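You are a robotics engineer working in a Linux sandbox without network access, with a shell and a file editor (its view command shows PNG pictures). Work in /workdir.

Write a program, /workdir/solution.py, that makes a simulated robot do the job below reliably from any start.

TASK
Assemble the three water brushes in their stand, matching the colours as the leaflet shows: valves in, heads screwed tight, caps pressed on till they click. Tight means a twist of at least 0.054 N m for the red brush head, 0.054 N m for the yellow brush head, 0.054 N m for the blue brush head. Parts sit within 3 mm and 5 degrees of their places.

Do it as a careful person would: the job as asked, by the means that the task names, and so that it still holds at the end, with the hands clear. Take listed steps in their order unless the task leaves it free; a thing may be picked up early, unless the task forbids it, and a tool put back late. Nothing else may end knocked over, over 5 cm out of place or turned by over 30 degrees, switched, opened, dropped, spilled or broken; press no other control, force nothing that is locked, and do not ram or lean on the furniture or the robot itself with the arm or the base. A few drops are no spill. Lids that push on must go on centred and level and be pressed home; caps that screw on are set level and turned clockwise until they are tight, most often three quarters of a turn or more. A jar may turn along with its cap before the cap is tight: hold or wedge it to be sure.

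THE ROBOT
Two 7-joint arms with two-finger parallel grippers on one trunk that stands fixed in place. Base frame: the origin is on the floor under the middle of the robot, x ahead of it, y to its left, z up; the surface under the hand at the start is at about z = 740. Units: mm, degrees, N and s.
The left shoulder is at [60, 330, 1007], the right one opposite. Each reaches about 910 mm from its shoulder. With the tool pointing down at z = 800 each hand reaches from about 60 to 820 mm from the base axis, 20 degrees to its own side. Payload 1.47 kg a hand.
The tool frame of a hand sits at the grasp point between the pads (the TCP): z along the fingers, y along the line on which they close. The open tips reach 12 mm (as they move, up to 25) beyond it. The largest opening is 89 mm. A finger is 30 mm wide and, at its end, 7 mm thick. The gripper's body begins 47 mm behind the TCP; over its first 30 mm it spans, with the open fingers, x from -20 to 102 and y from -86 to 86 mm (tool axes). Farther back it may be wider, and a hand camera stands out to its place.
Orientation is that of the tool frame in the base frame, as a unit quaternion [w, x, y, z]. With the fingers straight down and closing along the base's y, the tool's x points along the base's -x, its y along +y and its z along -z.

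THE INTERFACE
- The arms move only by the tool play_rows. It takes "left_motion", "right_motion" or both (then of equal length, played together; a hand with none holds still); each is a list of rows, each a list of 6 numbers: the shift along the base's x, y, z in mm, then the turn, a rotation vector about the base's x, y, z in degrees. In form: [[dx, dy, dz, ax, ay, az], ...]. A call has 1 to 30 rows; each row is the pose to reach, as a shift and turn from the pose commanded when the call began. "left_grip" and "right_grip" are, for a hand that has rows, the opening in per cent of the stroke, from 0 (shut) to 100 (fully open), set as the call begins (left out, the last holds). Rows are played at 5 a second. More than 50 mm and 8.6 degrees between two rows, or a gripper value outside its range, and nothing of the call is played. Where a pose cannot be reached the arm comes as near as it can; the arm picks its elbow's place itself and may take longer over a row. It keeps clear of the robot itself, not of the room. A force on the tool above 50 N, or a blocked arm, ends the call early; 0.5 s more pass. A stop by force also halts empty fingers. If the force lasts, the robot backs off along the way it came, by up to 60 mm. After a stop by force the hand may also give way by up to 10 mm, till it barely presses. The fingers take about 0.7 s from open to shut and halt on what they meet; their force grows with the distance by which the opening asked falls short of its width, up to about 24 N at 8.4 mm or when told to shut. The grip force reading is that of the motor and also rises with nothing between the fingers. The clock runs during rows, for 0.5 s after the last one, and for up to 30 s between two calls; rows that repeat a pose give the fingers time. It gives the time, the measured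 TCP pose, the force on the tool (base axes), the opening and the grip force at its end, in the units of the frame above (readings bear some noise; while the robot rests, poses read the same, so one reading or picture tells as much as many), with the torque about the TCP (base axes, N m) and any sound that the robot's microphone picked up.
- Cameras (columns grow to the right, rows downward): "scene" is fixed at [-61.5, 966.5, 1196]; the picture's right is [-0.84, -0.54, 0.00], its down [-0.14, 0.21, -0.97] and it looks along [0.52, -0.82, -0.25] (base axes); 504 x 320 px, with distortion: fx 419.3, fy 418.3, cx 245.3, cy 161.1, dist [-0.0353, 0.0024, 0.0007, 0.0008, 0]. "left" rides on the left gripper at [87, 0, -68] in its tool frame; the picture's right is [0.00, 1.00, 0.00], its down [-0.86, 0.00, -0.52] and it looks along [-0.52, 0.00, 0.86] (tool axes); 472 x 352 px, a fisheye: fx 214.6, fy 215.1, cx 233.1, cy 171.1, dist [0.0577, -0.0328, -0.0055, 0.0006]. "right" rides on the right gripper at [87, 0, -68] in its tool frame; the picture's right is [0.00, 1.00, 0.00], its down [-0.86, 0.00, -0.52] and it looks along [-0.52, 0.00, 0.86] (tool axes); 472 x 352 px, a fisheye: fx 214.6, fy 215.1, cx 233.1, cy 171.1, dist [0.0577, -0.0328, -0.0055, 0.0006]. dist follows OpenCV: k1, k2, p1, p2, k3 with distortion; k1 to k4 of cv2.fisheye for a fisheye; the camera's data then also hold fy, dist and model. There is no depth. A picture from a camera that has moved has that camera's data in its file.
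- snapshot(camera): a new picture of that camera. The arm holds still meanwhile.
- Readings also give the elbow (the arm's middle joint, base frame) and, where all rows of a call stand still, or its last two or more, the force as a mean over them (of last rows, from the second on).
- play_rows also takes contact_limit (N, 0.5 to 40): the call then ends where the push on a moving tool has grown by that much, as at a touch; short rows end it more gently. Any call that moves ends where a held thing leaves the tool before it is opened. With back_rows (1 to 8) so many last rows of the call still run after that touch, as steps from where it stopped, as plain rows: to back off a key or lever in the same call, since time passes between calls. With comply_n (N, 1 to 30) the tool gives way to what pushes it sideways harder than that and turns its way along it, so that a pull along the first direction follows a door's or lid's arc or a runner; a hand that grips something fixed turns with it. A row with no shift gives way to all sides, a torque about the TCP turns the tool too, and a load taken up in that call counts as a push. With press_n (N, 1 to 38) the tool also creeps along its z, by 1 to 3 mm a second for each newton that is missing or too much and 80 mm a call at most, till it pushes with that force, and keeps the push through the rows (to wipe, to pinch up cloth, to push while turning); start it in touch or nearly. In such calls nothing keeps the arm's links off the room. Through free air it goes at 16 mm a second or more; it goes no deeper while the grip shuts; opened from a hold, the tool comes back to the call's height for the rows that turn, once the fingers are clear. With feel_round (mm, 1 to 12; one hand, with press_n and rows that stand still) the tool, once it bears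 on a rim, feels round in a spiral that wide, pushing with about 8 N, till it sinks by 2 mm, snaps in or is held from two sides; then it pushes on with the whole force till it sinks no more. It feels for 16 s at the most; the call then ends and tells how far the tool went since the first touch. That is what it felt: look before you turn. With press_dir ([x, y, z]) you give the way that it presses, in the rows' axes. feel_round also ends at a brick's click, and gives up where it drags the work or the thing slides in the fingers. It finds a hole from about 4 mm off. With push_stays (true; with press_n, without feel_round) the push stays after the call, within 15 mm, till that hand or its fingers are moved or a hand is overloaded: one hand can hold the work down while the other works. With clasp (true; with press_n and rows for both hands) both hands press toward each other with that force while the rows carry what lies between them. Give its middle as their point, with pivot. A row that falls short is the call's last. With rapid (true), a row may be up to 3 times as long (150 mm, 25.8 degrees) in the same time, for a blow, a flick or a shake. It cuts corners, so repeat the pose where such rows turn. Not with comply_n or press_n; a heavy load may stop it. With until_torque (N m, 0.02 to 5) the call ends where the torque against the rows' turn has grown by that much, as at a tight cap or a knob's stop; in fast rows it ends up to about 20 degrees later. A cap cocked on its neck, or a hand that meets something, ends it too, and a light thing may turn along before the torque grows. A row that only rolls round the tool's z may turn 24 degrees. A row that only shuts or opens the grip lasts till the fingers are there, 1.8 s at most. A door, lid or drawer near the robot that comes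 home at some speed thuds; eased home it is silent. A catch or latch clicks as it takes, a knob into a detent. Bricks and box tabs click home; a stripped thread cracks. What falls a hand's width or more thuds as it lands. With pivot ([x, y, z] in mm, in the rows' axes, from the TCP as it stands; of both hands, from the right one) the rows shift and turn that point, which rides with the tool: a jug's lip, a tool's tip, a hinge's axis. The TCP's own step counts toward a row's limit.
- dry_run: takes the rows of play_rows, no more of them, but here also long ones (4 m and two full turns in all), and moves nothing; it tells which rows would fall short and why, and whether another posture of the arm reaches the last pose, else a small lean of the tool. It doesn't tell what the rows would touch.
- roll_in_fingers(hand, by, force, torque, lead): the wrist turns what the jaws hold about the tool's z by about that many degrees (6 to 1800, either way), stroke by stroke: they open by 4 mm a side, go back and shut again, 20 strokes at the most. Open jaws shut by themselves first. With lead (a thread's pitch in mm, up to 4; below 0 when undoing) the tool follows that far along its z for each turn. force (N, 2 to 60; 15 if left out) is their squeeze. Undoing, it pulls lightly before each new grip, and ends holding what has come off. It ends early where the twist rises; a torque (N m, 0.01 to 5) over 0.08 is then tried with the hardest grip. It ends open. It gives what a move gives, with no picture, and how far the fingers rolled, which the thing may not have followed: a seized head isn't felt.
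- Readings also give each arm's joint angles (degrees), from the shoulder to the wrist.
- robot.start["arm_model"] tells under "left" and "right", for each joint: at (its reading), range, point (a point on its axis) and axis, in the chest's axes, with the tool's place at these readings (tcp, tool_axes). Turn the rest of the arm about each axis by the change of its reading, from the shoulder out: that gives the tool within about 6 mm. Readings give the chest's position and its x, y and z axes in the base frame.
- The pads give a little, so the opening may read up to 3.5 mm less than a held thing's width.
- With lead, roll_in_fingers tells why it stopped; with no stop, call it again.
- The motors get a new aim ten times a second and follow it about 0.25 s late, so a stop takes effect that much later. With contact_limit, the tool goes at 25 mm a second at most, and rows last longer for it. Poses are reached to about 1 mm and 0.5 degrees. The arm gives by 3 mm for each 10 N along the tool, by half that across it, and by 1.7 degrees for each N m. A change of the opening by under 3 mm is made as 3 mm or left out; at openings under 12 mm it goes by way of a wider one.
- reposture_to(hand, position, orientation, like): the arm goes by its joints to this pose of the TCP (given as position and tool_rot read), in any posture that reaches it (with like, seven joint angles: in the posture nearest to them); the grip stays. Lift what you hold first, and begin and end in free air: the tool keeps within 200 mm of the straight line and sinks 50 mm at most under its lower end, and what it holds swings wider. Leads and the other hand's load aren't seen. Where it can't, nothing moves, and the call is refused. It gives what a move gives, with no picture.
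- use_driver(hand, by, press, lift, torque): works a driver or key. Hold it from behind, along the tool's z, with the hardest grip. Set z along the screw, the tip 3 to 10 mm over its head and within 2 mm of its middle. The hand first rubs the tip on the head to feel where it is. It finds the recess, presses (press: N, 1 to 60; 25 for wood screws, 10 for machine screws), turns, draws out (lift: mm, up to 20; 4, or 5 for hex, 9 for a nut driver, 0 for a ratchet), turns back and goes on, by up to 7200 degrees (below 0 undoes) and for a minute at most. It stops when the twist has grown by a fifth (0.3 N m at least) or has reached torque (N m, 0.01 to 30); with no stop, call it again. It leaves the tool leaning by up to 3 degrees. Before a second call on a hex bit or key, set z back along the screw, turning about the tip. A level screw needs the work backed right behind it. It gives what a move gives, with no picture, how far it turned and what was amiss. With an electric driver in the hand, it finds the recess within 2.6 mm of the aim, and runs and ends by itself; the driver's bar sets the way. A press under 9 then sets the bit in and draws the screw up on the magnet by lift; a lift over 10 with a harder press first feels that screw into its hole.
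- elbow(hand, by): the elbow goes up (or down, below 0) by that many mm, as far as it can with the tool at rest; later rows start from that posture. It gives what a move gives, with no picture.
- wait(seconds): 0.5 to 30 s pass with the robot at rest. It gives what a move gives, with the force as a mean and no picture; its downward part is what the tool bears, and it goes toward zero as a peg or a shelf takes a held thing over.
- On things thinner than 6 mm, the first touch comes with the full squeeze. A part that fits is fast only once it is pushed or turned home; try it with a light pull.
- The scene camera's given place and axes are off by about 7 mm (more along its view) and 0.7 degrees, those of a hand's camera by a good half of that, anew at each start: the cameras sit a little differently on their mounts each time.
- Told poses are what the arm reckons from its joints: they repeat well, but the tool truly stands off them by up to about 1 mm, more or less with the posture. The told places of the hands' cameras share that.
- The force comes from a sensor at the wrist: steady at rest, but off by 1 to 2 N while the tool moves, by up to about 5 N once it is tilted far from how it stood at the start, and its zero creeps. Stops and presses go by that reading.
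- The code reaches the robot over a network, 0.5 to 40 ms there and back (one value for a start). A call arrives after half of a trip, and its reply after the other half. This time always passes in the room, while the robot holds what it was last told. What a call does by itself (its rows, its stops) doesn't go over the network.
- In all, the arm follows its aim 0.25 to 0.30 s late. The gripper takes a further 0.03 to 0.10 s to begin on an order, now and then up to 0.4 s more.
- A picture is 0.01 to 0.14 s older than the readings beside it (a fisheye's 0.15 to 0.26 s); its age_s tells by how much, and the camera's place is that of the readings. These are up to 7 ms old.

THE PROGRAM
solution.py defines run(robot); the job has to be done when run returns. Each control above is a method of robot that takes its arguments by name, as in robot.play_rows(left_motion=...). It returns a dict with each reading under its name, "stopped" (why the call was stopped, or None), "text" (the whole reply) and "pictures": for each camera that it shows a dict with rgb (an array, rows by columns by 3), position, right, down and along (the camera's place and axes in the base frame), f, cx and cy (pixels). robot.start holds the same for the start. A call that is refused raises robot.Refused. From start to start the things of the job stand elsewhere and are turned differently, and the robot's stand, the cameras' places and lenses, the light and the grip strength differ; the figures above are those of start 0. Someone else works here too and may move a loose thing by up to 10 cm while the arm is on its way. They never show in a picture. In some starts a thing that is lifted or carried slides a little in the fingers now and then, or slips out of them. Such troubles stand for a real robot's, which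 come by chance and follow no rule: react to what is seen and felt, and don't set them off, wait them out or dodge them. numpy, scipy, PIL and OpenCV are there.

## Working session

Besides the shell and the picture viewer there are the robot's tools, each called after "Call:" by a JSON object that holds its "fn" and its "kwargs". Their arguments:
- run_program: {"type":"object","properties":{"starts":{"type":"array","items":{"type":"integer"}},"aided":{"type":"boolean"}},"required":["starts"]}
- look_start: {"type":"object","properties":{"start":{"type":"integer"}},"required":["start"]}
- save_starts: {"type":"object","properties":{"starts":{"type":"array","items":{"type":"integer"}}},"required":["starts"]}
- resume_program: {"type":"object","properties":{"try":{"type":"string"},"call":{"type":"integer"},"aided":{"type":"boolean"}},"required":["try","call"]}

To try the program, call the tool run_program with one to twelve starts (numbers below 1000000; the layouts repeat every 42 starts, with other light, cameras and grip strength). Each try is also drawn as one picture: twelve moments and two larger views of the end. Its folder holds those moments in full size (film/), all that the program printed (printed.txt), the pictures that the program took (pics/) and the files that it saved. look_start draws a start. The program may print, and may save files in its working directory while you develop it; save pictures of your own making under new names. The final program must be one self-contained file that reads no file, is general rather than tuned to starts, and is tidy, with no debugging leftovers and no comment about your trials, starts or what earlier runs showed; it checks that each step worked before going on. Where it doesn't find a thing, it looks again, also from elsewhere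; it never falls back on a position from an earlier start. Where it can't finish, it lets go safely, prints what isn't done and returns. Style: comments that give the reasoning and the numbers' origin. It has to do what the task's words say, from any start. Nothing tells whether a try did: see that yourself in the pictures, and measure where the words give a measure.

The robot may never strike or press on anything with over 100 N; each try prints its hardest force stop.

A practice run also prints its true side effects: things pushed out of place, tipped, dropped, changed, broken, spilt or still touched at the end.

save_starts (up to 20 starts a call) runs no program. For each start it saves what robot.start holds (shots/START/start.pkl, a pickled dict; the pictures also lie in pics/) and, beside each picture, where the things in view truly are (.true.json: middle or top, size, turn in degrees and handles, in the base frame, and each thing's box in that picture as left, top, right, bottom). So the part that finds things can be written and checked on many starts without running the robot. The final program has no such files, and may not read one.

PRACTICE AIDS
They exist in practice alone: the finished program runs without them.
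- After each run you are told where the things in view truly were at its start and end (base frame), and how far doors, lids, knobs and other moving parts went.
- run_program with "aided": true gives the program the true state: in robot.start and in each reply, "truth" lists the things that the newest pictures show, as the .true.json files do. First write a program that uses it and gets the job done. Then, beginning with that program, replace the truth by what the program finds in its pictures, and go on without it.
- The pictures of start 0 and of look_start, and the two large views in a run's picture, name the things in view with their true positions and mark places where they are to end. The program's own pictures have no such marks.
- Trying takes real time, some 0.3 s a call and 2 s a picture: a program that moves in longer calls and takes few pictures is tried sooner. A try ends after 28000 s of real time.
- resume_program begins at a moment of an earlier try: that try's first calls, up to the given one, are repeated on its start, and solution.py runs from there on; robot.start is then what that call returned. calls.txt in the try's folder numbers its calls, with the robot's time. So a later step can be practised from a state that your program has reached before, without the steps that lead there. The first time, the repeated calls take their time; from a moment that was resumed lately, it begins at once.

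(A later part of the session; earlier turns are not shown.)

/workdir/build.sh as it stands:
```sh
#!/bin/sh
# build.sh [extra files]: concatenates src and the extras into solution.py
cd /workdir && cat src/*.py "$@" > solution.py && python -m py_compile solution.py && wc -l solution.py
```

```bash
cd /workdir && cat src/h_parts.py src/f_fit.py
```

```text
# ---------------------------------------------------------------- finding the parts

# The stretches of each part that show its colour, as (from, to, radius).
SHOWN = {"barrel": [(0, 90, 9.5), (90, 102, 6.5)], "valve": [(0, 10, 3.6), (10, 21, 5.7)],
         "head": [(0, 27, 10)], "cap": [(0, 49, 9.5)]}
LYING_HEIGHT = {"barrel": 7.5, "valve": 5.7, "head": 10.0, "cap": 9.6}


def material_of(kind, colour):
    return "black" if kind == "valve" else colour


def likeness(kind, colour, middles, axes, views):
    """For many poses at once: how well the part's colour fills its shape, and stops at its sides and at both ends."""
    stretches, total, weight = SHOWN[kind], 0.0, 1e-6
    for view in views:
        scale = view.scale(middles[0])
        margin, ray = max(2.5, 1.8 / scale), unit(middles - view.pose.p)
        side = unit(np.cross(axes, ray) + 1e-6)
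        along, end_on = np.cross(ray, side), (axes * ray).sum(axis=1)[:, None, None]
        (bottom, _, low), (_, top, high) = stretches[0], stretches[-1]
        # Probes as (along the axis, to the side, past an end's face as it is seen, and a plain margin past that).
        wall = 0.7 * (kind == "head")   # neither end of a head has its colour, so its probes keep to the near wall
        groups = [[(z, k * r, wall * r, 0) for a, b, r in stretches for z in np.linspace(a + 2, b - 2, (b - a) // 8 + 2) for k in (-0.6, 0, 0.6)],
                  [(z, k * (r + margin), 0, 0) for a, b, r in stretches for z in np.linspace(a + 3, b - 3, (b - a) // 8 + 2) for k in (-1, 1)],
                  [(bottom, k * low, -low, -margin) for k in (-0.5, 0, 0.5)], [(top, k * high, high, margin) for k in (-0.5, 0, 0.5)]]
        means, seen = [], []
        for group in groups:
            z, out, face, past = np.array(group).T[:, None, :, None]
            past = past + face * (np.abs(end_on) if means else end_on)
            pixels = view.project(middles[:, None] + (z - MIDDLE[kind]) * axes[:, None] + out * side[:, None] + past * along[:, None])
            free = sample(view.map("free"), pixels)
            means.append((sample(view.map(material_of(kind, colour)), pixels) * free).sum(axis=1) / (free.sum(axis=1) + 1e-6))
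            seen.append(free.mean(axis=1))
        share = np.mean(seen, axis=0) ** 4 * scale ** 2
        total = total + share * (means[0] - 0.5 * means[1] - 0.3 * means[2] - 0.3 * means[3])
        weight = weight + share
    return total / (weight + 0.02)


def lay(kind, middle, axis):
    """The pose of a part with its x level."""
    R = frame(axis, np.cross(Z, axis) + 1e-6 * Y)
    return Pose(middle - MIDDLE[kind] * R[:, 2], R)


def gap_under(kind, middles, axes, supports):
    """For many poses at once: how far the part is over the table or the nearest support."""
    down = (axes * axes[:, 2:] - Z)[:, None]
    z, radius = np.array([(z, min(r, LYING_HEIGHT[kind])) for a, b, r in SHOWN[kind] for z in np.linspace(a, b, (b - a) // 6 + 1)]).T
    underside = (middles[:, None] + (z - MIDDLE[kind])[:, None] * axes[:, None] + radius[:, None] * down).reshape(-1, 3)
    gaps = np.min([underside[:, 2] - TABLE] + [solid.distance(underside) for solid in supports], axis=0)
    return gaps.reshape(len(middles), -1).min(axis=1)


def unrest(kind, middles, axes, supports):
    """A penalty for poses that float, sink into their support, or lean: nearly all parts lie flat or stand."""
    gap = gap_under(kind, middles, axes, supports)
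    return 0.02 * np.clip(gap - 1, 0, 10) + 0.05 * np.maximum(-gap - 1, 0) + 0.2 * np.abs(axes[:, 2]) * np.linalg.norm(axes[:, :2], axis=1)


def search(world, kind, colour, point, views, spread):
    """The likeliest pose near a point, lying, leaning or standing, as (likeness, middle, axis)."""
    supports = near(world.supports(), point, SHOWN[kind][-1][1] / 2 + spread + 10)
    ways = [heading(yaw) for yaw in range(0, 180 if kind in ("head", "cap") else 360, 20)]
    poses = [(point + [x, y, z], way) for x, y in grid(*[np.linspace(-spread, spread, 4)] * 2) for z in (-9, 0, 9) for way in ways + [Z]]
    middles, axes = np.array(poses).transpose(1, 0, 2)
    rng, size = np.random.default_rng(0), np.array([[spread / 3, spread / 3, 3.5], [0.2, 0.2, 0.2]])
    for round_ in range(6):   # each round scatters new poses round the best ones, less widely than the last
        scores = likeness(kind, colour, middles, axes, views) - unrest(kind, middles, axes, supports)
        order = np.argsort(-scores)[:10]
        best = scores[order[0]], middles[order[0]], axes[order[0]]
        if best[0] < 0.15 + 0.05 * round_:
            break
        noise = rng.normal(size=(2, 160, 3)) * size[:, None]
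        noise[:, :10], noise[1, 80:, 2] = 0, 0
        middles, axes = np.tile(middles[order], (16, 1)) + noise[0], unit(np.tile(axes[order], (16, 1)) + noise[1])
        size *= 0.68
    return best


def closed_end(cap, views):
    """Above 0 if the cap's top looks like its closed end, which has an opaque band of fuller colour than the tube."""
    votes = 0.0
    for view in views:
        facing = frame(cap.pose.axis, view.pose.p - cap.middle)
        points = np.array([[cap.pose(z * Z) + 9.5 * facing @ heading(around) for around in (-50, -30, -10, 10, 30, 50)]
                           for z in (LENGTH["cap"] - 2.2, LENGTH["cap"] - 8, 2.2, 8)])
        rgb = view.at("rgb", points)
        fullness = np.log(np.ptp(rgb, axis=2) + 5)
        if view.at("free", points).min() > 0.99:
            side_on = np.linalg.norm(np.cross(cap.pose.axis, unit(view.pose.p - cap.middle)))
            votes += np.median(fullness[0] - fullness[1] - fullness[2] + fullness[3]) * (side_on * view.scale(cap.middle)) ** 2
    return votes


def nose_end(head, views, solids):
    """Above 0 if the head's top looks like its nose: the end that faces a camera is white there, or else a dark bore."""
    votes = 0.0
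    for view in views:
        toward = unit(view.pose.p - head.middle)
        facing, end_on = frame(head.pose.axis, toward), toward @ head.pose.axis
        face = head.middle + np.sign(end_on) * MIDDLE["head"] * head.pose.axis + np.outer([-3, 0, 3], facing[:, 1])
        wall = np.array([head.middle + 10 * facing @ heading(around) for around in (-45, -20, 20, 45)])
        if shows(view, np.vstack([face, wall]), solids).all():
            whiter = np.log((np.median(view.at("rgb", face).min(axis=1)) + 5) / (np.median(view.at("rgb", wall).min(axis=1)) + 5))
            pixels = 10 * abs(end_on) * view.scale(head.middle)   # half the face's width, as it is seen
            votes += np.sign(end_on) * np.clip(whiter - 0.25, -0.4, 0.4) * ramp(pixels, 2, 8)
    return votes


def trace(part, views, solids=()):
    """The part moved onto its edges, and their support. One that nearly lies flat or stands straight does so exactly."""
    kind, pivot = part.kind, MIDDLE[part.kind] * Z
    pose, _ = fit(part.pieces(), part.pose, views, [3, 2, 3, 7, 10, 3], pivot, max(3.0, 4 * views[0].scale(part.middle)), solids)
    slant, nearly = angle(pose.axis, Z), 14 if kind == "valve" else 5
    slack = [2, 2, 2, 5, 5, 3]
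    if abs(slant - 90) < nearly:
        pose, slack = lay(kind, pose(pivot), pose.axis * [1, 1, 0]), [2, 2, 2, 0, 5, 0]
    elif abs(slant - 90) > 90 - nearly:
        pose, slack = lay(kind, pose(pivot), Z * np.sign(pose.axis[2])), [2, 2, 2, 0, 0, 0]
    pose, support = fit(part.pieces(), pose, views, slack, pivot, 2.5, solids)
    return part.at(pose), support


def identify(kind, colour, middle, axis, views, solids=()):
    """Fits the part both ways round, and returns the better one with its edges' support."""
    options, ways = [], [axis, -axis]
    if kind == "valve":   # so stubby that its colour says little about its slant
        level = unit(axis * [1, 1, 0] + 1e-6 * X)
        ways = [level * sign * np.cos(slant) + Z * np.sin(slant) for sign in (1, -1) for slant in (-0.7, 0, 0.7)]
        ways = [Z] + [way for way in ways if abs(way @ axis) > 0.6]
    if kind == "head" and abs(axis[2]) < 0.3:   # its coloured stretch looks nearly square, so it may lie crosswise too
        ways += [turn(Z, 90) @ way for way in ways]
    for way in ways:
        shift = (way - axis) * (MIDDLE[kind] - SHOWN[kind][-1][1] / 2)
        part, support = trace(Part(kind, colour, lay(kind, middle + shift, way)), views, solids)
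        if kind == "cap":
            hint = closed_end(part, views)
        elif kind == "head":
            hint = nose_end(part, views, solids) + fit(part.pieces()[1:], part.pose, views, [0.5, 0.5, 1, 3, 3, 0], MIDDLE[kind] * Z, 2, solids)[1]
        else:
            hint = 0.5 * likeness(kind, colour, part.middle[None], part.pose.axis[None], views)[0]
        slanted = abs(part.pose.axis[2]) * np.linalg.norm(part.pose.axis[:2])
        options.append((support + hint - 0.3 * slanted, support, part))
    _, support, part = max(options, key=lambda option: option[0])
    return part, support


def could_lie_at(world, points):
    """False for the leaflet's print, for points inside the stand, and for those in the air beside it."""
    on_leaflet = world.leaflet.local(points)
    behind_leaflet = (np.abs(on_leaflet[..., 0]) < LEAFLET_SIZE[0] / 2) & (on_leaflet[..., 2] < 0)
    over_stand = (np.abs(world.stand.local(points) - STAND_OFFSET * Y)[..., :2] < STAND_SIZE[:2] / 2).all(axis=-1)
    return ~behind_leaflet & (over_stand == (points[..., 2] > STAND_TOP))


def overlap(part, other):
    """Whether the coloured stretches of two parts are in one place. A head's white nose may well lie inside a cap."""
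    cores = part.pose(np.outer(np.linspace(3, SHOWN[part.kind][-1][1] - 3, 8), Z))
    return min(solid.distance(cores).min() for solid in other.solids()[:1 if other.kind == "head" else None]) < 1


def nearest_views(world, views, point, count):
    """The nearest views that have the point in sight."""
    views = [view for view in views if shows(view, point[None], world.fixtures())[0]]
    return sorted(views, key=lambda view: -view.scale(point))[:count]


def doubt(world, point):
    """Counts against places that have misled before, and against the folds and shadows of other things."""
    return 0.4 * sum(np.linalg.norm(point - place) < 12 for place in world.mistaken) + 0.2 * (point[2] > STAND_TOP) \
        + 0.25 * bool(near(world.clutter, point, 20))


def find_parts(world, views, wanted):
    """Looks over the table and the stand's top for the wanted (kind, colour) pairs; the best matches get their
    places first."""
    plans, options = [Plan(views, z) for z in (TABLE + 7, BOARD_TOP + 9, BOARD_TOP + 18, STAND_TOP + 8)], []
    for kind, colour in dict.fromkeys(wanted):
        disc, apart, most = (("black", 4, 10), 14, 16) if kind == "valve" else ((colour, 7, 18), 22, 9)
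        # The views agree on a spot only in the plan at its own height.
        scores = np.array([plan.spots(*disc) * could_lie_at(world, plan.points) for plan in plans])
        heights = np.array([plan.points[0, 0, 2] for plan in plans])[scores.argmax(axis=0)]
        peaks = plans[0].peaks(scores.max(axis=0), apart, 0.15, 40, heights)
        peaks.sort(key=lambda peak: doubt(world, peak[1]) - peak[0])
        sights = [(point, nearest_views(world, views, point, 3)) for _, point in peaks[:most]]
        guesses = [(*search(world, kind, colour, point, best, 24 if kind == "barrel" else 9), best) for point, best in sights if best]
        parts = []
        for score, middle, axis, best in sorted(guesses, key=lambda guess: doubt(world, guess[1]) - guess[0]):
            if score > 0.35 and len(parts) < wanted.count((kind, colour)) + 3 and could_lie_at(world, middle) \
                    and all(np.linalg.norm(middle - part.middle) > 7 for part in parts):
                part, support = identify(kind, colour, middle, axis, best, world.fixtures())
                parts.append(part)
                options.append((score + 0.5 * support - doubt(world, middle), part))
    found, missing = [], list(wanted)
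    for score, part in sorted(options, key=lambda option: -option[0]):
        if (part.kind, part.colour) in missing and not any(overlap(part, other) or overlap(other, part) for other in found):
            missing.remove((part.kind, part.colour))
            found.append(part)
    return found


# ---------------------------------------------------------------- laying a known shape over its edges in pictures

def outline(pieces, pose, view):
    """The visible outline of convex pieces stacked along z: points in their axes, outward normals, and materials."""
    eye = pose.local(view.pose.p)
    axes = frame(np.mean([vertices.mean(axis=0) for vertices, _ in pieces], axis=0) - eye, unit([1, 0.37, 0.11]))

    def flat(points):   # as a pinhole camera that looks straight at the thing would see it
        v = (points - eye) @ axes
        return v[:, :2] / v[:, 2:]

    loops = [vertices[cv2.convexHull(flat(vertices).astype(np.float32), returnPoints=False).ravel()] for vertices, _ in pieces]
    loops = [np.vstack([loop, loop[:1]]) for loop in loops]
    depth = [np.abs(vertices[:, 2].mean() - eye[2]) for vertices, _ in pieces]
    points, normals, materials = [], [], []
    for i, loop in enumerate(loops):
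        along = np.r_[0, np.cumsum(np.linalg.norm(np.diff(view.project(pose(loop)), axis=0), axis=1))]
        steps = np.arange(0.5, along[-1], 2.0)
        here, ahead = (np.column_stack([np.interp(s, along, loop[:, k]) for k in range(3)]) for s in (steps, steps + 0.4))
        for j, other in enumerate(loops):
            if j != i and (depth[j] < depth[i] or pieces[j][1] == pieces[i][1]):
                rim = flat(other)
                outward = unit(np.diff(rim, axis=0) + 1e-12)[:, ::-1] * [1, -1]
                shown = ((flat(here)[:, None] - rim[:-1]) * outward).sum(axis=2).max(axis=1) > 0.5 / view.focal[0]
                here, ahead = here[shown], ahead[shown]
        points.append(here)
        normals.append(unit(view.project(pose(ahead)) - view.project(pose(here)) + 1e-9)[:, ::-1] * [1, -1])
        materials += [pieces[i][1]] * len(here)
    return np.vstack(points), np.vstack(normals), np.array(materials, object)


def edges(view, pixels, normals, materials, reach):
    """Along each normal, the offset of the nearest strong edge that has the material inside, and how clear it is."""
    steps = np.arange(-reach - 2, reach + 2.1, 0.5)
    lines = pixels[:, None] + steps[:, None] * normals[:, None]
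    rgb = sample(view.map("rgb"), lines)
    slope = np.zeros(lines.shape[:2])
    slope[:, 1:-1] = np.linalg.norm(rgb[:, 2:] - rgb[:, :-2], axis=2) / (rgb.mean(axis=(1, 2))[:, None] + 25)
    right_way = np.full_like(slope, 0.4)
    for material in set(materials) - {None}:
        likeness = sample(view.map(material), lines[materials == material])
        right_way[materials == material, 4:-4] = np.clip(likeness[:, :-8] - likeness[:, 8:], 0.02, 1)
    merit = np.sqrt(slope) * right_way * np.exp(-0.7 * (steps / reach) ** 2)
    merit[:, 1:-1] *= (slope[:, 1:-1] >= slope[:, 2:]) & (slope[:, 1:-1] >= slope[:, :-2])
    rows, best = np.arange(len(pixels)), merit[:, 4:-4].argmax(axis=1) + 4
    before, peak, after = (slope[rows, best + k] for k in (-1, 0, 1))
    offset = steps[best] + 0.25 * np.clip((before - after) / (before - 2 * peak + after - 1e-9), -2, 2)
    return offset, ramp(peak, 0.04, 0.14) * right_way[rows, best] * (merit[rows, best] > 0)


def shows(view, points, solids):
    """Which points are hidden neither by the hand nor by the given solids."""
    shown = view.at("free", points) > 0.99
    for solid in solids:
        shown &= ~solid.blocks(points, view.pose.p)
    return shown


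def fit(pieces, pose, views, slack, pivot=np.zeros(3), reach=5.0, solids=(), masked=True):
    """Moves a shape until its outline lies on edges in all views. Slack tells how far (one sigma: mm along, then
    degrees about, its own axes) the given pose may be off at the pivot; reach is the first search's, in pixels.
    Returns the pose, and the share of the outline that then has an edge."""
    def moved(change):
        R = turn(change[3:], 1.0)
        return pose @ Pose(pivot + change[:3] - R @ pivot, R)

    change, slack, support = np.zeros(6), np.maximum(slack, 1e-3), 0.0
    for radius in np.round(2 * np.geomspace(reach, 1.5, int(np.log2(reach) * 2))) / 2:
        now = moved(change)
        slopes, offsets, clear = [np.zeros((0, 6))], [[]], [[]]
        for view in views:
            points, normals, materials = outline(pieces, now, view)
            keep = shows(view, now(points), solids) if masked and len(points) else np.ones(len(points), bool)
            if keep.any():
                points, normals = points[keep], normals[keep]
                pixels, *shifted = view.project(now(points) + np.vstack([np.zeros(3), 0.1 * pose.R.T])[:, None])
                offset, clearness = edges(view, pixels, normals, materials[keep], radius)
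                per_mm = ((shifted - pixels) * normals).sum(axis=2).T / 0.1
                slopes.append(np.hstack([per_mm, np.radians(np.cross((now(points) - now(pivot)) @ pose.R, per_mm))]))
                offsets.append(offset)
                clear.append(clearness)
        J, offsets, clear = np.vstack(slopes), np.concatenate(offsets), np.concatenate(clear)
        if not len(offsets):
            break
        step = np.zeros(6)
        for width in (radius, radius / 2, radius / 3):   # reweighting lets go of edges that belong to other things
            weights = clear / (1 + ((offsets - J @ step) / width) ** 2) ** 2
            step = np.linalg.solve((J.T * weights) @ J + np.diag(slack ** -2), (J.T * weights) @ offsets - change / slack ** 2)
        change = change + step
        support = float((ramp(clear, 0, 0.35) * ramp(np.abs(offsets - J @ step), 1.4, 0.6)).mean())
    return moved(change), support


def best_fit(pieces, poses, *arguments, clearly=0.04):
    """A fit from each of several first guesses; a later guess has to be clearly better than the first."""
    fits = [fit(pieces, pose, *arguments) for pose in poses]
    best = max(fits, key=lambda result: result[1])
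    return best if best[1] > fits[0][1] + clearly else fits[0]
```

```bash
cd /workdir && export OMP_NUM_THREADS=1 && cat exp/v1.py | head -50; ./build.sh exp/dbg.py; time python exp/v1.py head 2>&1 | tail -25
```

```text
exec(open('/workdir/tools/dev.py').read())
import os
kinds=sys.argv[1].split(','); ims=[]; n=bad=0; sups=[]
for cs in pickle.load(open('v/cases.pkl','rb')):
    if cs['kind'] not in kinds or not all(a in cs['run'] for a in sys.argv[2:]): continue
    V=[at(e,0) for e in cs['es']]; w=V[0][0].world; V=[v for _,_,v in V]
    part=min([p for p in w.loose if p.kind==cs['kind']],key=lambda p:np.linalg.norm(p.middle-cs['p']))
    ts=[t for v in V for t in v.truth or [] if 'centre' in t and cs['kind'] in t['name'] and (cs['colour'] or '') in t['name'] and np.linalg.norm(t['centre']-cs['p'])<(45 if cs['kind']=='head' else 20)]
    tag=f"{cs['run'][1:3]}/{cs['run'][9:]}/{cs['i']}"; res='gone'; seen=None; sc=[]
    V=[v.without_stand() for v in V]
    s1,m,a=search(w,part.kind,part.colour,part.middle,V[:1],12)
    prior=part.middle
    if s1>0.4: part.pose=lay(part.kind,m,a)
    s2,m,a=max((search(w,part.kind,part.colour,p,V,sp) for p,sp in((part.middle,6),(prior,12))),key=lambda r:r[0]); sc=[s1,s2]
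    seen,sup=identify(part.kind,part.colour,m,a,V,w.fixtures()); res=f'sup {sup:.2f} '+(compare(seen,ts) if ts else '')
    if s2<0.4 or sup<(0.5 if part.kind=='valve' else 0.4): seen=None; res='gone '+res
    ok=False
    if ts and seen is not None:
        L={'red':58,'yellow':60,'blue':63}[seen.colour] if seen.kind=='head' else LENGTH[seen.kind]; t=min(ts,key=lambda t:np.linalg.norm(seen.pose(L/2*Z)-t['centre']))
        tilt=angle(seen.pose.axis,Z); dy=(heading_of(seen.pose.axis)-t['yaw'])%180-90
        ok=sup>=0.4 and np.linalg.norm(seen.pose(L/2*Z)-t['centre'])<(3.2 if seen.kind=='barrel' else 2.2) and abs(tilt-t['tilt'])<10 and (abs(dy)<8 or not 20<tilt<160); sups.append(sup)
    if not ts: ok=seen is None or sup<0.4; res='NOTHING '+res
    n+=1; bad+=not ok
    if not ok or ts and sup<0.72 or not ts and sup>0.4: print(tag,part,cs['p'],np.round(sc,2),res,'' if ok else 'BAD')
    if not ok or 'ALL' in os.environ and ts and ts[0]['tilt']>20:
        for v in V: ims.append(label(overlay(v,[seen] if seen else [],cs['p'],45 if cs['kind']=='valve' else 110,150),tag))
print(n,'bad',bad,'support',np.percentile(sups,[0,10,50]))
if ims: sheet(ims[:72],8)
2324 solution.py
20/0/73 red head [ 791. -311.  749.] [0.94 1.  ] sup 0.72 err [ 0.41  0.57 -0.06] tilt 90/90 dyaw 0.3 
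20/2/91 blue head [ 676. -379.  749.] [0.95 1.  ] sup 0.72 err [ 0.37 -0.52 -0.53] tilt 90/90 dyaw 0.2 
20/3/152 red head [ 643. -369.  750.] [0.76 1.  ] sup 0.72 err [0.33 0.51 0.1 ] tilt 90/90 dyaw -5.9 
21/10/83 blue head [ 604. -260.  760.] [0.95 1.  ] sup 0.80 err [0.03 1.05 0.43] tilt 90/90 dyaw -25.2 BAD
21/10/89 red head [ 773. -278.  758.] [0.95 1.  ] sup 0.69 err [ 0.16  0.56 -0.09] tilt 90/90 dyaw -88.0 BAD
21/16/114 blue head [ 511. -346.  752.] [0.99 0.96] sup 0.75 err [ 0.53 -0.32 -0.14] tilt 79/79 dyaw 40.5 BAD
21/35/73 yellow head [ 595. -107.  753.] [0.95 1.  ] sup 0.92 err [ 0.8  -0.39  0.31] tilt 79/78 dyaw 11.4 BAD
21/5/73 blue head [ 584. -129.  759.] [0.93 0.99] sup 0.82 err [-0.56  0.4  -0.87] tilt 113/112 dyaw -70.7 BAD
21/6/73 blue head [ 720. -172.  759.] [0.99 1.  ] sup 0.81 err [-0.6   0.54 -0.02] tilt 90/90 dyaw -14.7 BAD
21/7/58 red head [ 449. -334.  751.] [0.85 0.99] sup 0.72 err [ 0.31  0.9  -1.66] tilt 96/90 dyaw -0.2 
21/7/70 blue head [ 729. -342.  759.] [0.93 1.  ] sup 0.72 err [ 1.05  1.47 -0.88] tilt 90/90 dyaw 0.4 
21/8/122 blue head [ 694. -152.  759.] [0.72 1.  ] sup 0.77 err [ 0.28 -0.    0.47] tilt 90/90 dyaw -14.5 BAD
23/12/82 blue head [ 760. -235.  750.] [0.99 0.99] sup 0.87 err [-0.38  0.2  -0.07] tilt 102/102 dyaw 12.9 BAD
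23/17/76 red head [ 601. -282.  758.] [0.94 0.98] sup 0.69 err [-0.2  -0.12  1.22] tilt 90/90 dyaw 0.8 
23/19/96 blue head [ 486. -275.  751.] [0. 0.] gone sup 0.14 err [  6.82 -21.56   0.2 ] tilt 90/90 dyaw -24.0 BAD
23/20/78 red head [ 702. -216.  759.] [0.73 1.  ] sup 0.71 err [-0.05  1.52  0.36] tilt 90/90 dyaw 0.5 
23/23/74 blue head [ 592. -207.  759.] [0.99 1.  ] sup 0.77 err [-0.52 -0.67 -0.53] tilt 90/90 dyaw 72.9 BAD
23/24/88 yellow head [ 501. -275.  750.] [0.85 1.  ] sup 0.83 err [ 0.17 -0.01 -0.75] tilt 90/87 dyaw 11.5 BAD
23/24/94 red head [ 764. -275.  750.] [0.99 1.  ] sup 0.75 err [ 0.42  0.26 -0.59] tilt 90/87 dyaw 18.4 BAD
23/39/53 blue head [ 707. -310.  751.] [0.94 0.99] sup 0.63 err [-0.77 -1.38 -1.26] tilt 90/86 dyaw -10.4 BAD
23/39/59 yellow head [ 754. -286.  759.] [0.92 1.  ] sup 0.82 err [-0.55 -0.92 -0.48] tilt 90/87 dyaw -10.5 BAD
102 bad 14 support [0.63 0.72 0.81]
real	0m56.801s
user	0m52.944s
sys	0m1.564s
```

```bash
cd /workdir && export OMP_NUM_THREADS=1 && cp src/h_parts.py /tmp/h_new.py && cp src_025/h_parts.py src/h_parts.py && ./build.sh exp/dbg.py; python exp/v1.py head 2>&1 | grep -E "BAD|bad"; cp /tmp/h_new.py src/h_parts.py; cat src/k_pick.py
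```

```text
2322 solution.py
21/10/83 blue head [ 604. -260.  760.] [0.95 1.  ] sup 0.80 err [0.03 1.05 0.43] tilt 90/90 dyaw -25.2 BAD
21/10/89 red head [ 773. -278.  758.] [0.95 1.  ] sup 0.69 err [ 0.16  0.56 -0.09] tilt 90/90 dyaw -88.0 BAD
21/16/114 blue head [ 511. -346.  752.] [0.99 0.96] sup 0.75 err [ 0.53 -0.32 -0.14] tilt 79/79 dyaw 40.5 BAD
21/35/73 yellow head [ 595. -107.  753.] [0.95 1.  ] sup 0.92 err [ 0.8  -0.39  0.31] tilt 79/78 dyaw 11.4 BAD
21/5/73 blue head [ 584. -129.  759.] [0.93 0.99] sup 0.82 err [-0.56  0.4  -0.87] tilt 113/112 dyaw -70.7 BAD
21/6/73 blue head [ 720. -172.  759.] [0.99 1.  ] sup 0.81 err [-0.6   0.54 -0.02] tilt 90/90 dyaw -14.7 BAD
21/8/122 blue head [ 694. -152.  759.] [0.72 1.  ] sup 0.77 err [ 0.28 -0.    0.47] tilt 90/90 dyaw -14.5 BAD
23/12/82 blue head [ 760. -235.  750.] [0.99 0.99] sup 0.87 err [-0.38  0.2  -0.07] tilt 102/102 dyaw 12.9 BAD
23/19/96 blue head [ 486. -275.  751.] [0. 0.] gone sup 0.00 err [ -9.36 -34.61   0.78] tilt 90/90 dyaw 65.8 BAD
23/23/74 blue head [ 592. -207.  759.] [0.99 1.  ] sup 0.77 err [-0.52 -0.67 -0.53] tilt 90/90 dyaw 72.9 BAD
23/24/88 yellow head [ 501. -275.  750.] [0.85 1.  ] sup 0.83 err [ 0.17 -0.01 -0.75] tilt 90/87 dyaw 11.5 BAD
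23/24/94 red head [ 764. -275.  750.] [0.99 1.  ] sup 0.75 err [ 0.42  0.26 -0.59] tilt 90/87 dyaw 18.4 BAD
23/39/53 blue head [ 707. -310.  751.] [0.94 0.99] sup 0.63 err [-0.77 -1.38 -1.26] tilt 90/86 dyaw -10.4 BAD
23/39/59 yellow head [ 754. -286.  759.] [0.92 1.  ] sup 0.82 err [-0.55 -0.92 -0.48] tilt 90/87 dyaw -10.5 BAD
102 bad 14 support [0.63 0.72 0.81]


# ---------------------------------------------------------------- picking a part up

class Gone(Trouble):
    """The part isn't where it was thought to be."""


def eyes_round(world, part, headings, elevations, distance=135.0):
    """Camera places round a part; those with no other thing in the line of sight come first."""
    eyes = [part.middle + distance * (heading(yaw) * np.cos(up) + Z * np.sin(up)) for up in np.radians(elevations) for yaw in headings]
    marks = part.pose(np.outer([0, SHOWN[part.kind][-1][1]], Z)) + 3 * Z
    others = near(world.solids(skip=[part]), part.middle, distance)
    return sorted(eyes, key=lambda eye: any(solid.blocks(marks, eye).any() for solid in others))


def stubby(part):
    """Such a part has no length to show from straight above."""
    return part.kind == "valve" or abs(part.pose.axis[2]) > 0.7


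def examine(hand, part):
    """Looks at a part from above and then from the side, along it if it lies: that shows which way round it is.
    Puts it and its neighbours right in the world."""
    world, kind = hand.cell.world, part.kind
    hand.other.park()
    hand.grip(0)
    expected, toward_arm = part.middle, heading_of(hand.arm.points[0] - part.middle)
    last_resort = eyes_round(world, part, toward_arm + np.array([0, 25, -25]), [55, 42], 170.0)   # for a far part
    eyes = eyes_round(world, part, toward_arm + np.array([180, 90, -90, 0]), [60] if stubby(part) else [85, 70])
    world.mistaken.append(expected)   # till the pictures bear it out
    views = [hand.look(expected, eyes + last_resort)]
    score, middle, axis = search(world, kind, part.colour, expected, views, 12)
    if score > 0.4:
        part.pose = lay(kind, middle, axis)
    if stubby(part):
        headings = heading_of(views[0].pose.p - part.middle) + np.array([90, -90, 135, -135])
    else:
        headings = heading_of(part.pose.axis) + np.array([0, 180, 25, -25, 155, 205])
    last_resort = [eye for eye in last_resort if np.linalg.norm(eye - views[0].pose.p) > 50]
    views.append(hand.look(part.middle, eyes_round(world, part, headings, [48, 62]) + last_resort))
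    # One picture alone may have misled, so the search also begins anew where the part was expected.
    guesses = [search(world, kind, part.colour, point, views, spread) for point, spread in ((part.middle, 6), (expected, 12))]
    score, middle, axis = max(guesses, key=lambda guess: guess[0])
    seen, support = identify(kind, part.colour, middle, axis, views, world.fixtures())
    if score < 0.4 or support < (0.57 if kind == "valve" else 0.4):   # black on light shows better than clear plastic
        raise Gone(f"the {part} isn't where it seemed to be")
    world.mistaken.pop()
    sunk = -gap_under(kind, seen.middle[None], seen.pose.axis[None], world.supports())[0]
    part.pose = seen.pose + Z * max(sunk - 0.5, 0)   # its shadow can draw the outline down
    for other in world.loose:
        if other is not part and near(other.solids(), part.middle, 35 + LENGTH[kind] / 2):
            seen, support = identify(other.kind, other.colour, other.middle, other.pose.axis, views, world.fixtures())
            if support > 0.5:
                other.pose = seen.pose


def holding(hand):
    """Empty fingers shut all the way."""
    return hand.held is not None and hand.opening > 3


def holding_square(hand):
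    """The pads give a little, and a round part that sits at their very edge reads narrower still."""
    return -3.5 < hand.opening - WIDTH[hand.held.kind] < 2.5


def check_hold(hand):
    if not holding(hand):
        name, hand.held = hand.held, None
        raise Gone(f"the {name} isn't between the fingers")


def come_down(hand, part, tool, joints):
    """Hovers, makes sure that the part is still there, and lowers the fingers to a pose by it, feeling for obstacles."""
    hand.go(joints, tool + HOVER * Z)
    view = hand.picture()
    if fit(part.pieces(), part.pose, [view], [1, 1, 1, 1, 1, 0], MIDDLE[part.kind] * Z, 3.0, hand.cell.world.fixtures())[1] < 0.3 \
            and shows(view, part.vertices(), []).mean() > 0.5:
        raise Gone(f"the {part} has moved")
    high = tool + Z * (LENGTH[part.kind] * abs(part.pose.axis[2]) + 18)
    touched = hand.glide(high, contact_limit=4) or hand.glide(tool, step=2.0, contact_limit=3)
    if touched and hand.pose.p[2] > tool.p[2] + 1.5:
        hand.glide(tool + HOVER * Z)
        raise Trouble(f"the fingers met something on their way down to the {part}")
    if touched:   # moving them while they touch a board would drag it along
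        hand.glide(hand.aim + Z * 1.2)


def shove(hand, part):
    """Pushes a part to where there is more room round it. Tells if this hand could."""
    hand.other.park()
    plan = plan_shove(hand, part)
    if plan:
        joints, first, way = plan
        hand.grip(0)
        come_down(hand, part, first, joints)
        hand.glide(hand.aim + SHOVE * way, step=2.0, contact_limit=4)
        part.pose += (hand.pose.p - first.p) * [1, 1, 0]
        hand.glide(hand.aim - 4 * way)
        hand.glide(hand.aim + HOVER * Z)
    return plan is not None


def pick(hand, part, grasp, joints):
    """Grips a part and lifts it."""
    world = hand.cell.world
    hand.grip(grasp.opening)
    come_down(hand, part, grasp.tool, joints)
    hand.grip(0)
    world.loose.remove(part)
    hand.held = part.at(grasp.held.pose + (hand.pose.local(part.middle) - grasp.held.middle) * [1, 0, 1])
    if part.kind == "head" and near([other.solids()[0] for other in world.loose if other.kind == "cap"], part.pose(52 * Z), 0):
        # Lifted with its nose in a cap, it would fling that away.
        hand.glide(hand.aim + (Z - 28 * part.pose.axis), step=2.0, contact_limit=3)
    hand.glide(hand.aim + 15 * Z, step=5.0)
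    hand.glide(grasp.tool + (HOVER + 15) * Z)
    check_hold(hand)


def lay_down(hand):
    """Sets the held part down by feel on a free patch of the table: lying, unless the hand would be too level for
    that. Returns the part as it lies there."""
    world, held = hand.cell.world, hand.held
    solids, fingers = world.solids(), held.pose.R[2]
    spots = grid(range(380, 701, 40), range(-400, 401, 40), [TABLE])
    room = np.min([solid.distance(spots) for solid in solids], axis=0)
    spots = spots[np.argsort(np.linalg.norm(spots - [420, 180 * hand.side, TABLE], axis=1) - 8 * np.minimum(room, 90))]
    for spot, yaw in itertools.product(spots[:8], (180, 135, 225, 90, 270, 0)):
        if abs(fingers[2]) < 0.85:
            pose = lay(held.kind, spot + Z * LYING_HEIGHT[held.kind], heading(yaw))
        else:
            pose = Pose(spot + Z * LENGTH[held.kind] * (fingers[2] > 0), frame(-Z * np.sign(fingers[2]), heading(yaw)))
        tool = pose @ held.pose.inverse()
        found = postures_along(hand, [tool + HOVER * Z, tool + 5 * Z], hand.opening + 9, solids)
        if found:
            hand.go(found[1], tool + HOVER * Z)
            if not hand.glide(tool + 15 * Z, contact_limit=3):
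                hand.glide(tool - 6 * Z, step=1.5, contact_limit=2)
            check_hold(hand)
            hand.grip(hand.opening + 9)
            hand.held = None
            world.loose.append(held.at(pose))
            hand.glide(hand.aim + 20 * Z, step=5.0)
            hand.glide(tool + (HOVER + 15) * Z)
            return world.loose[-1]
    raise Trouble(f"there is no room to lay the {held} down")
```

```bash
cd /workdir && cp src_025/h_parts.py src/h_parts.py && ./build.sh exp/dbg.py && rm -rf src_026 && cp -r src src_026
```

```text
2322 solution.py
```

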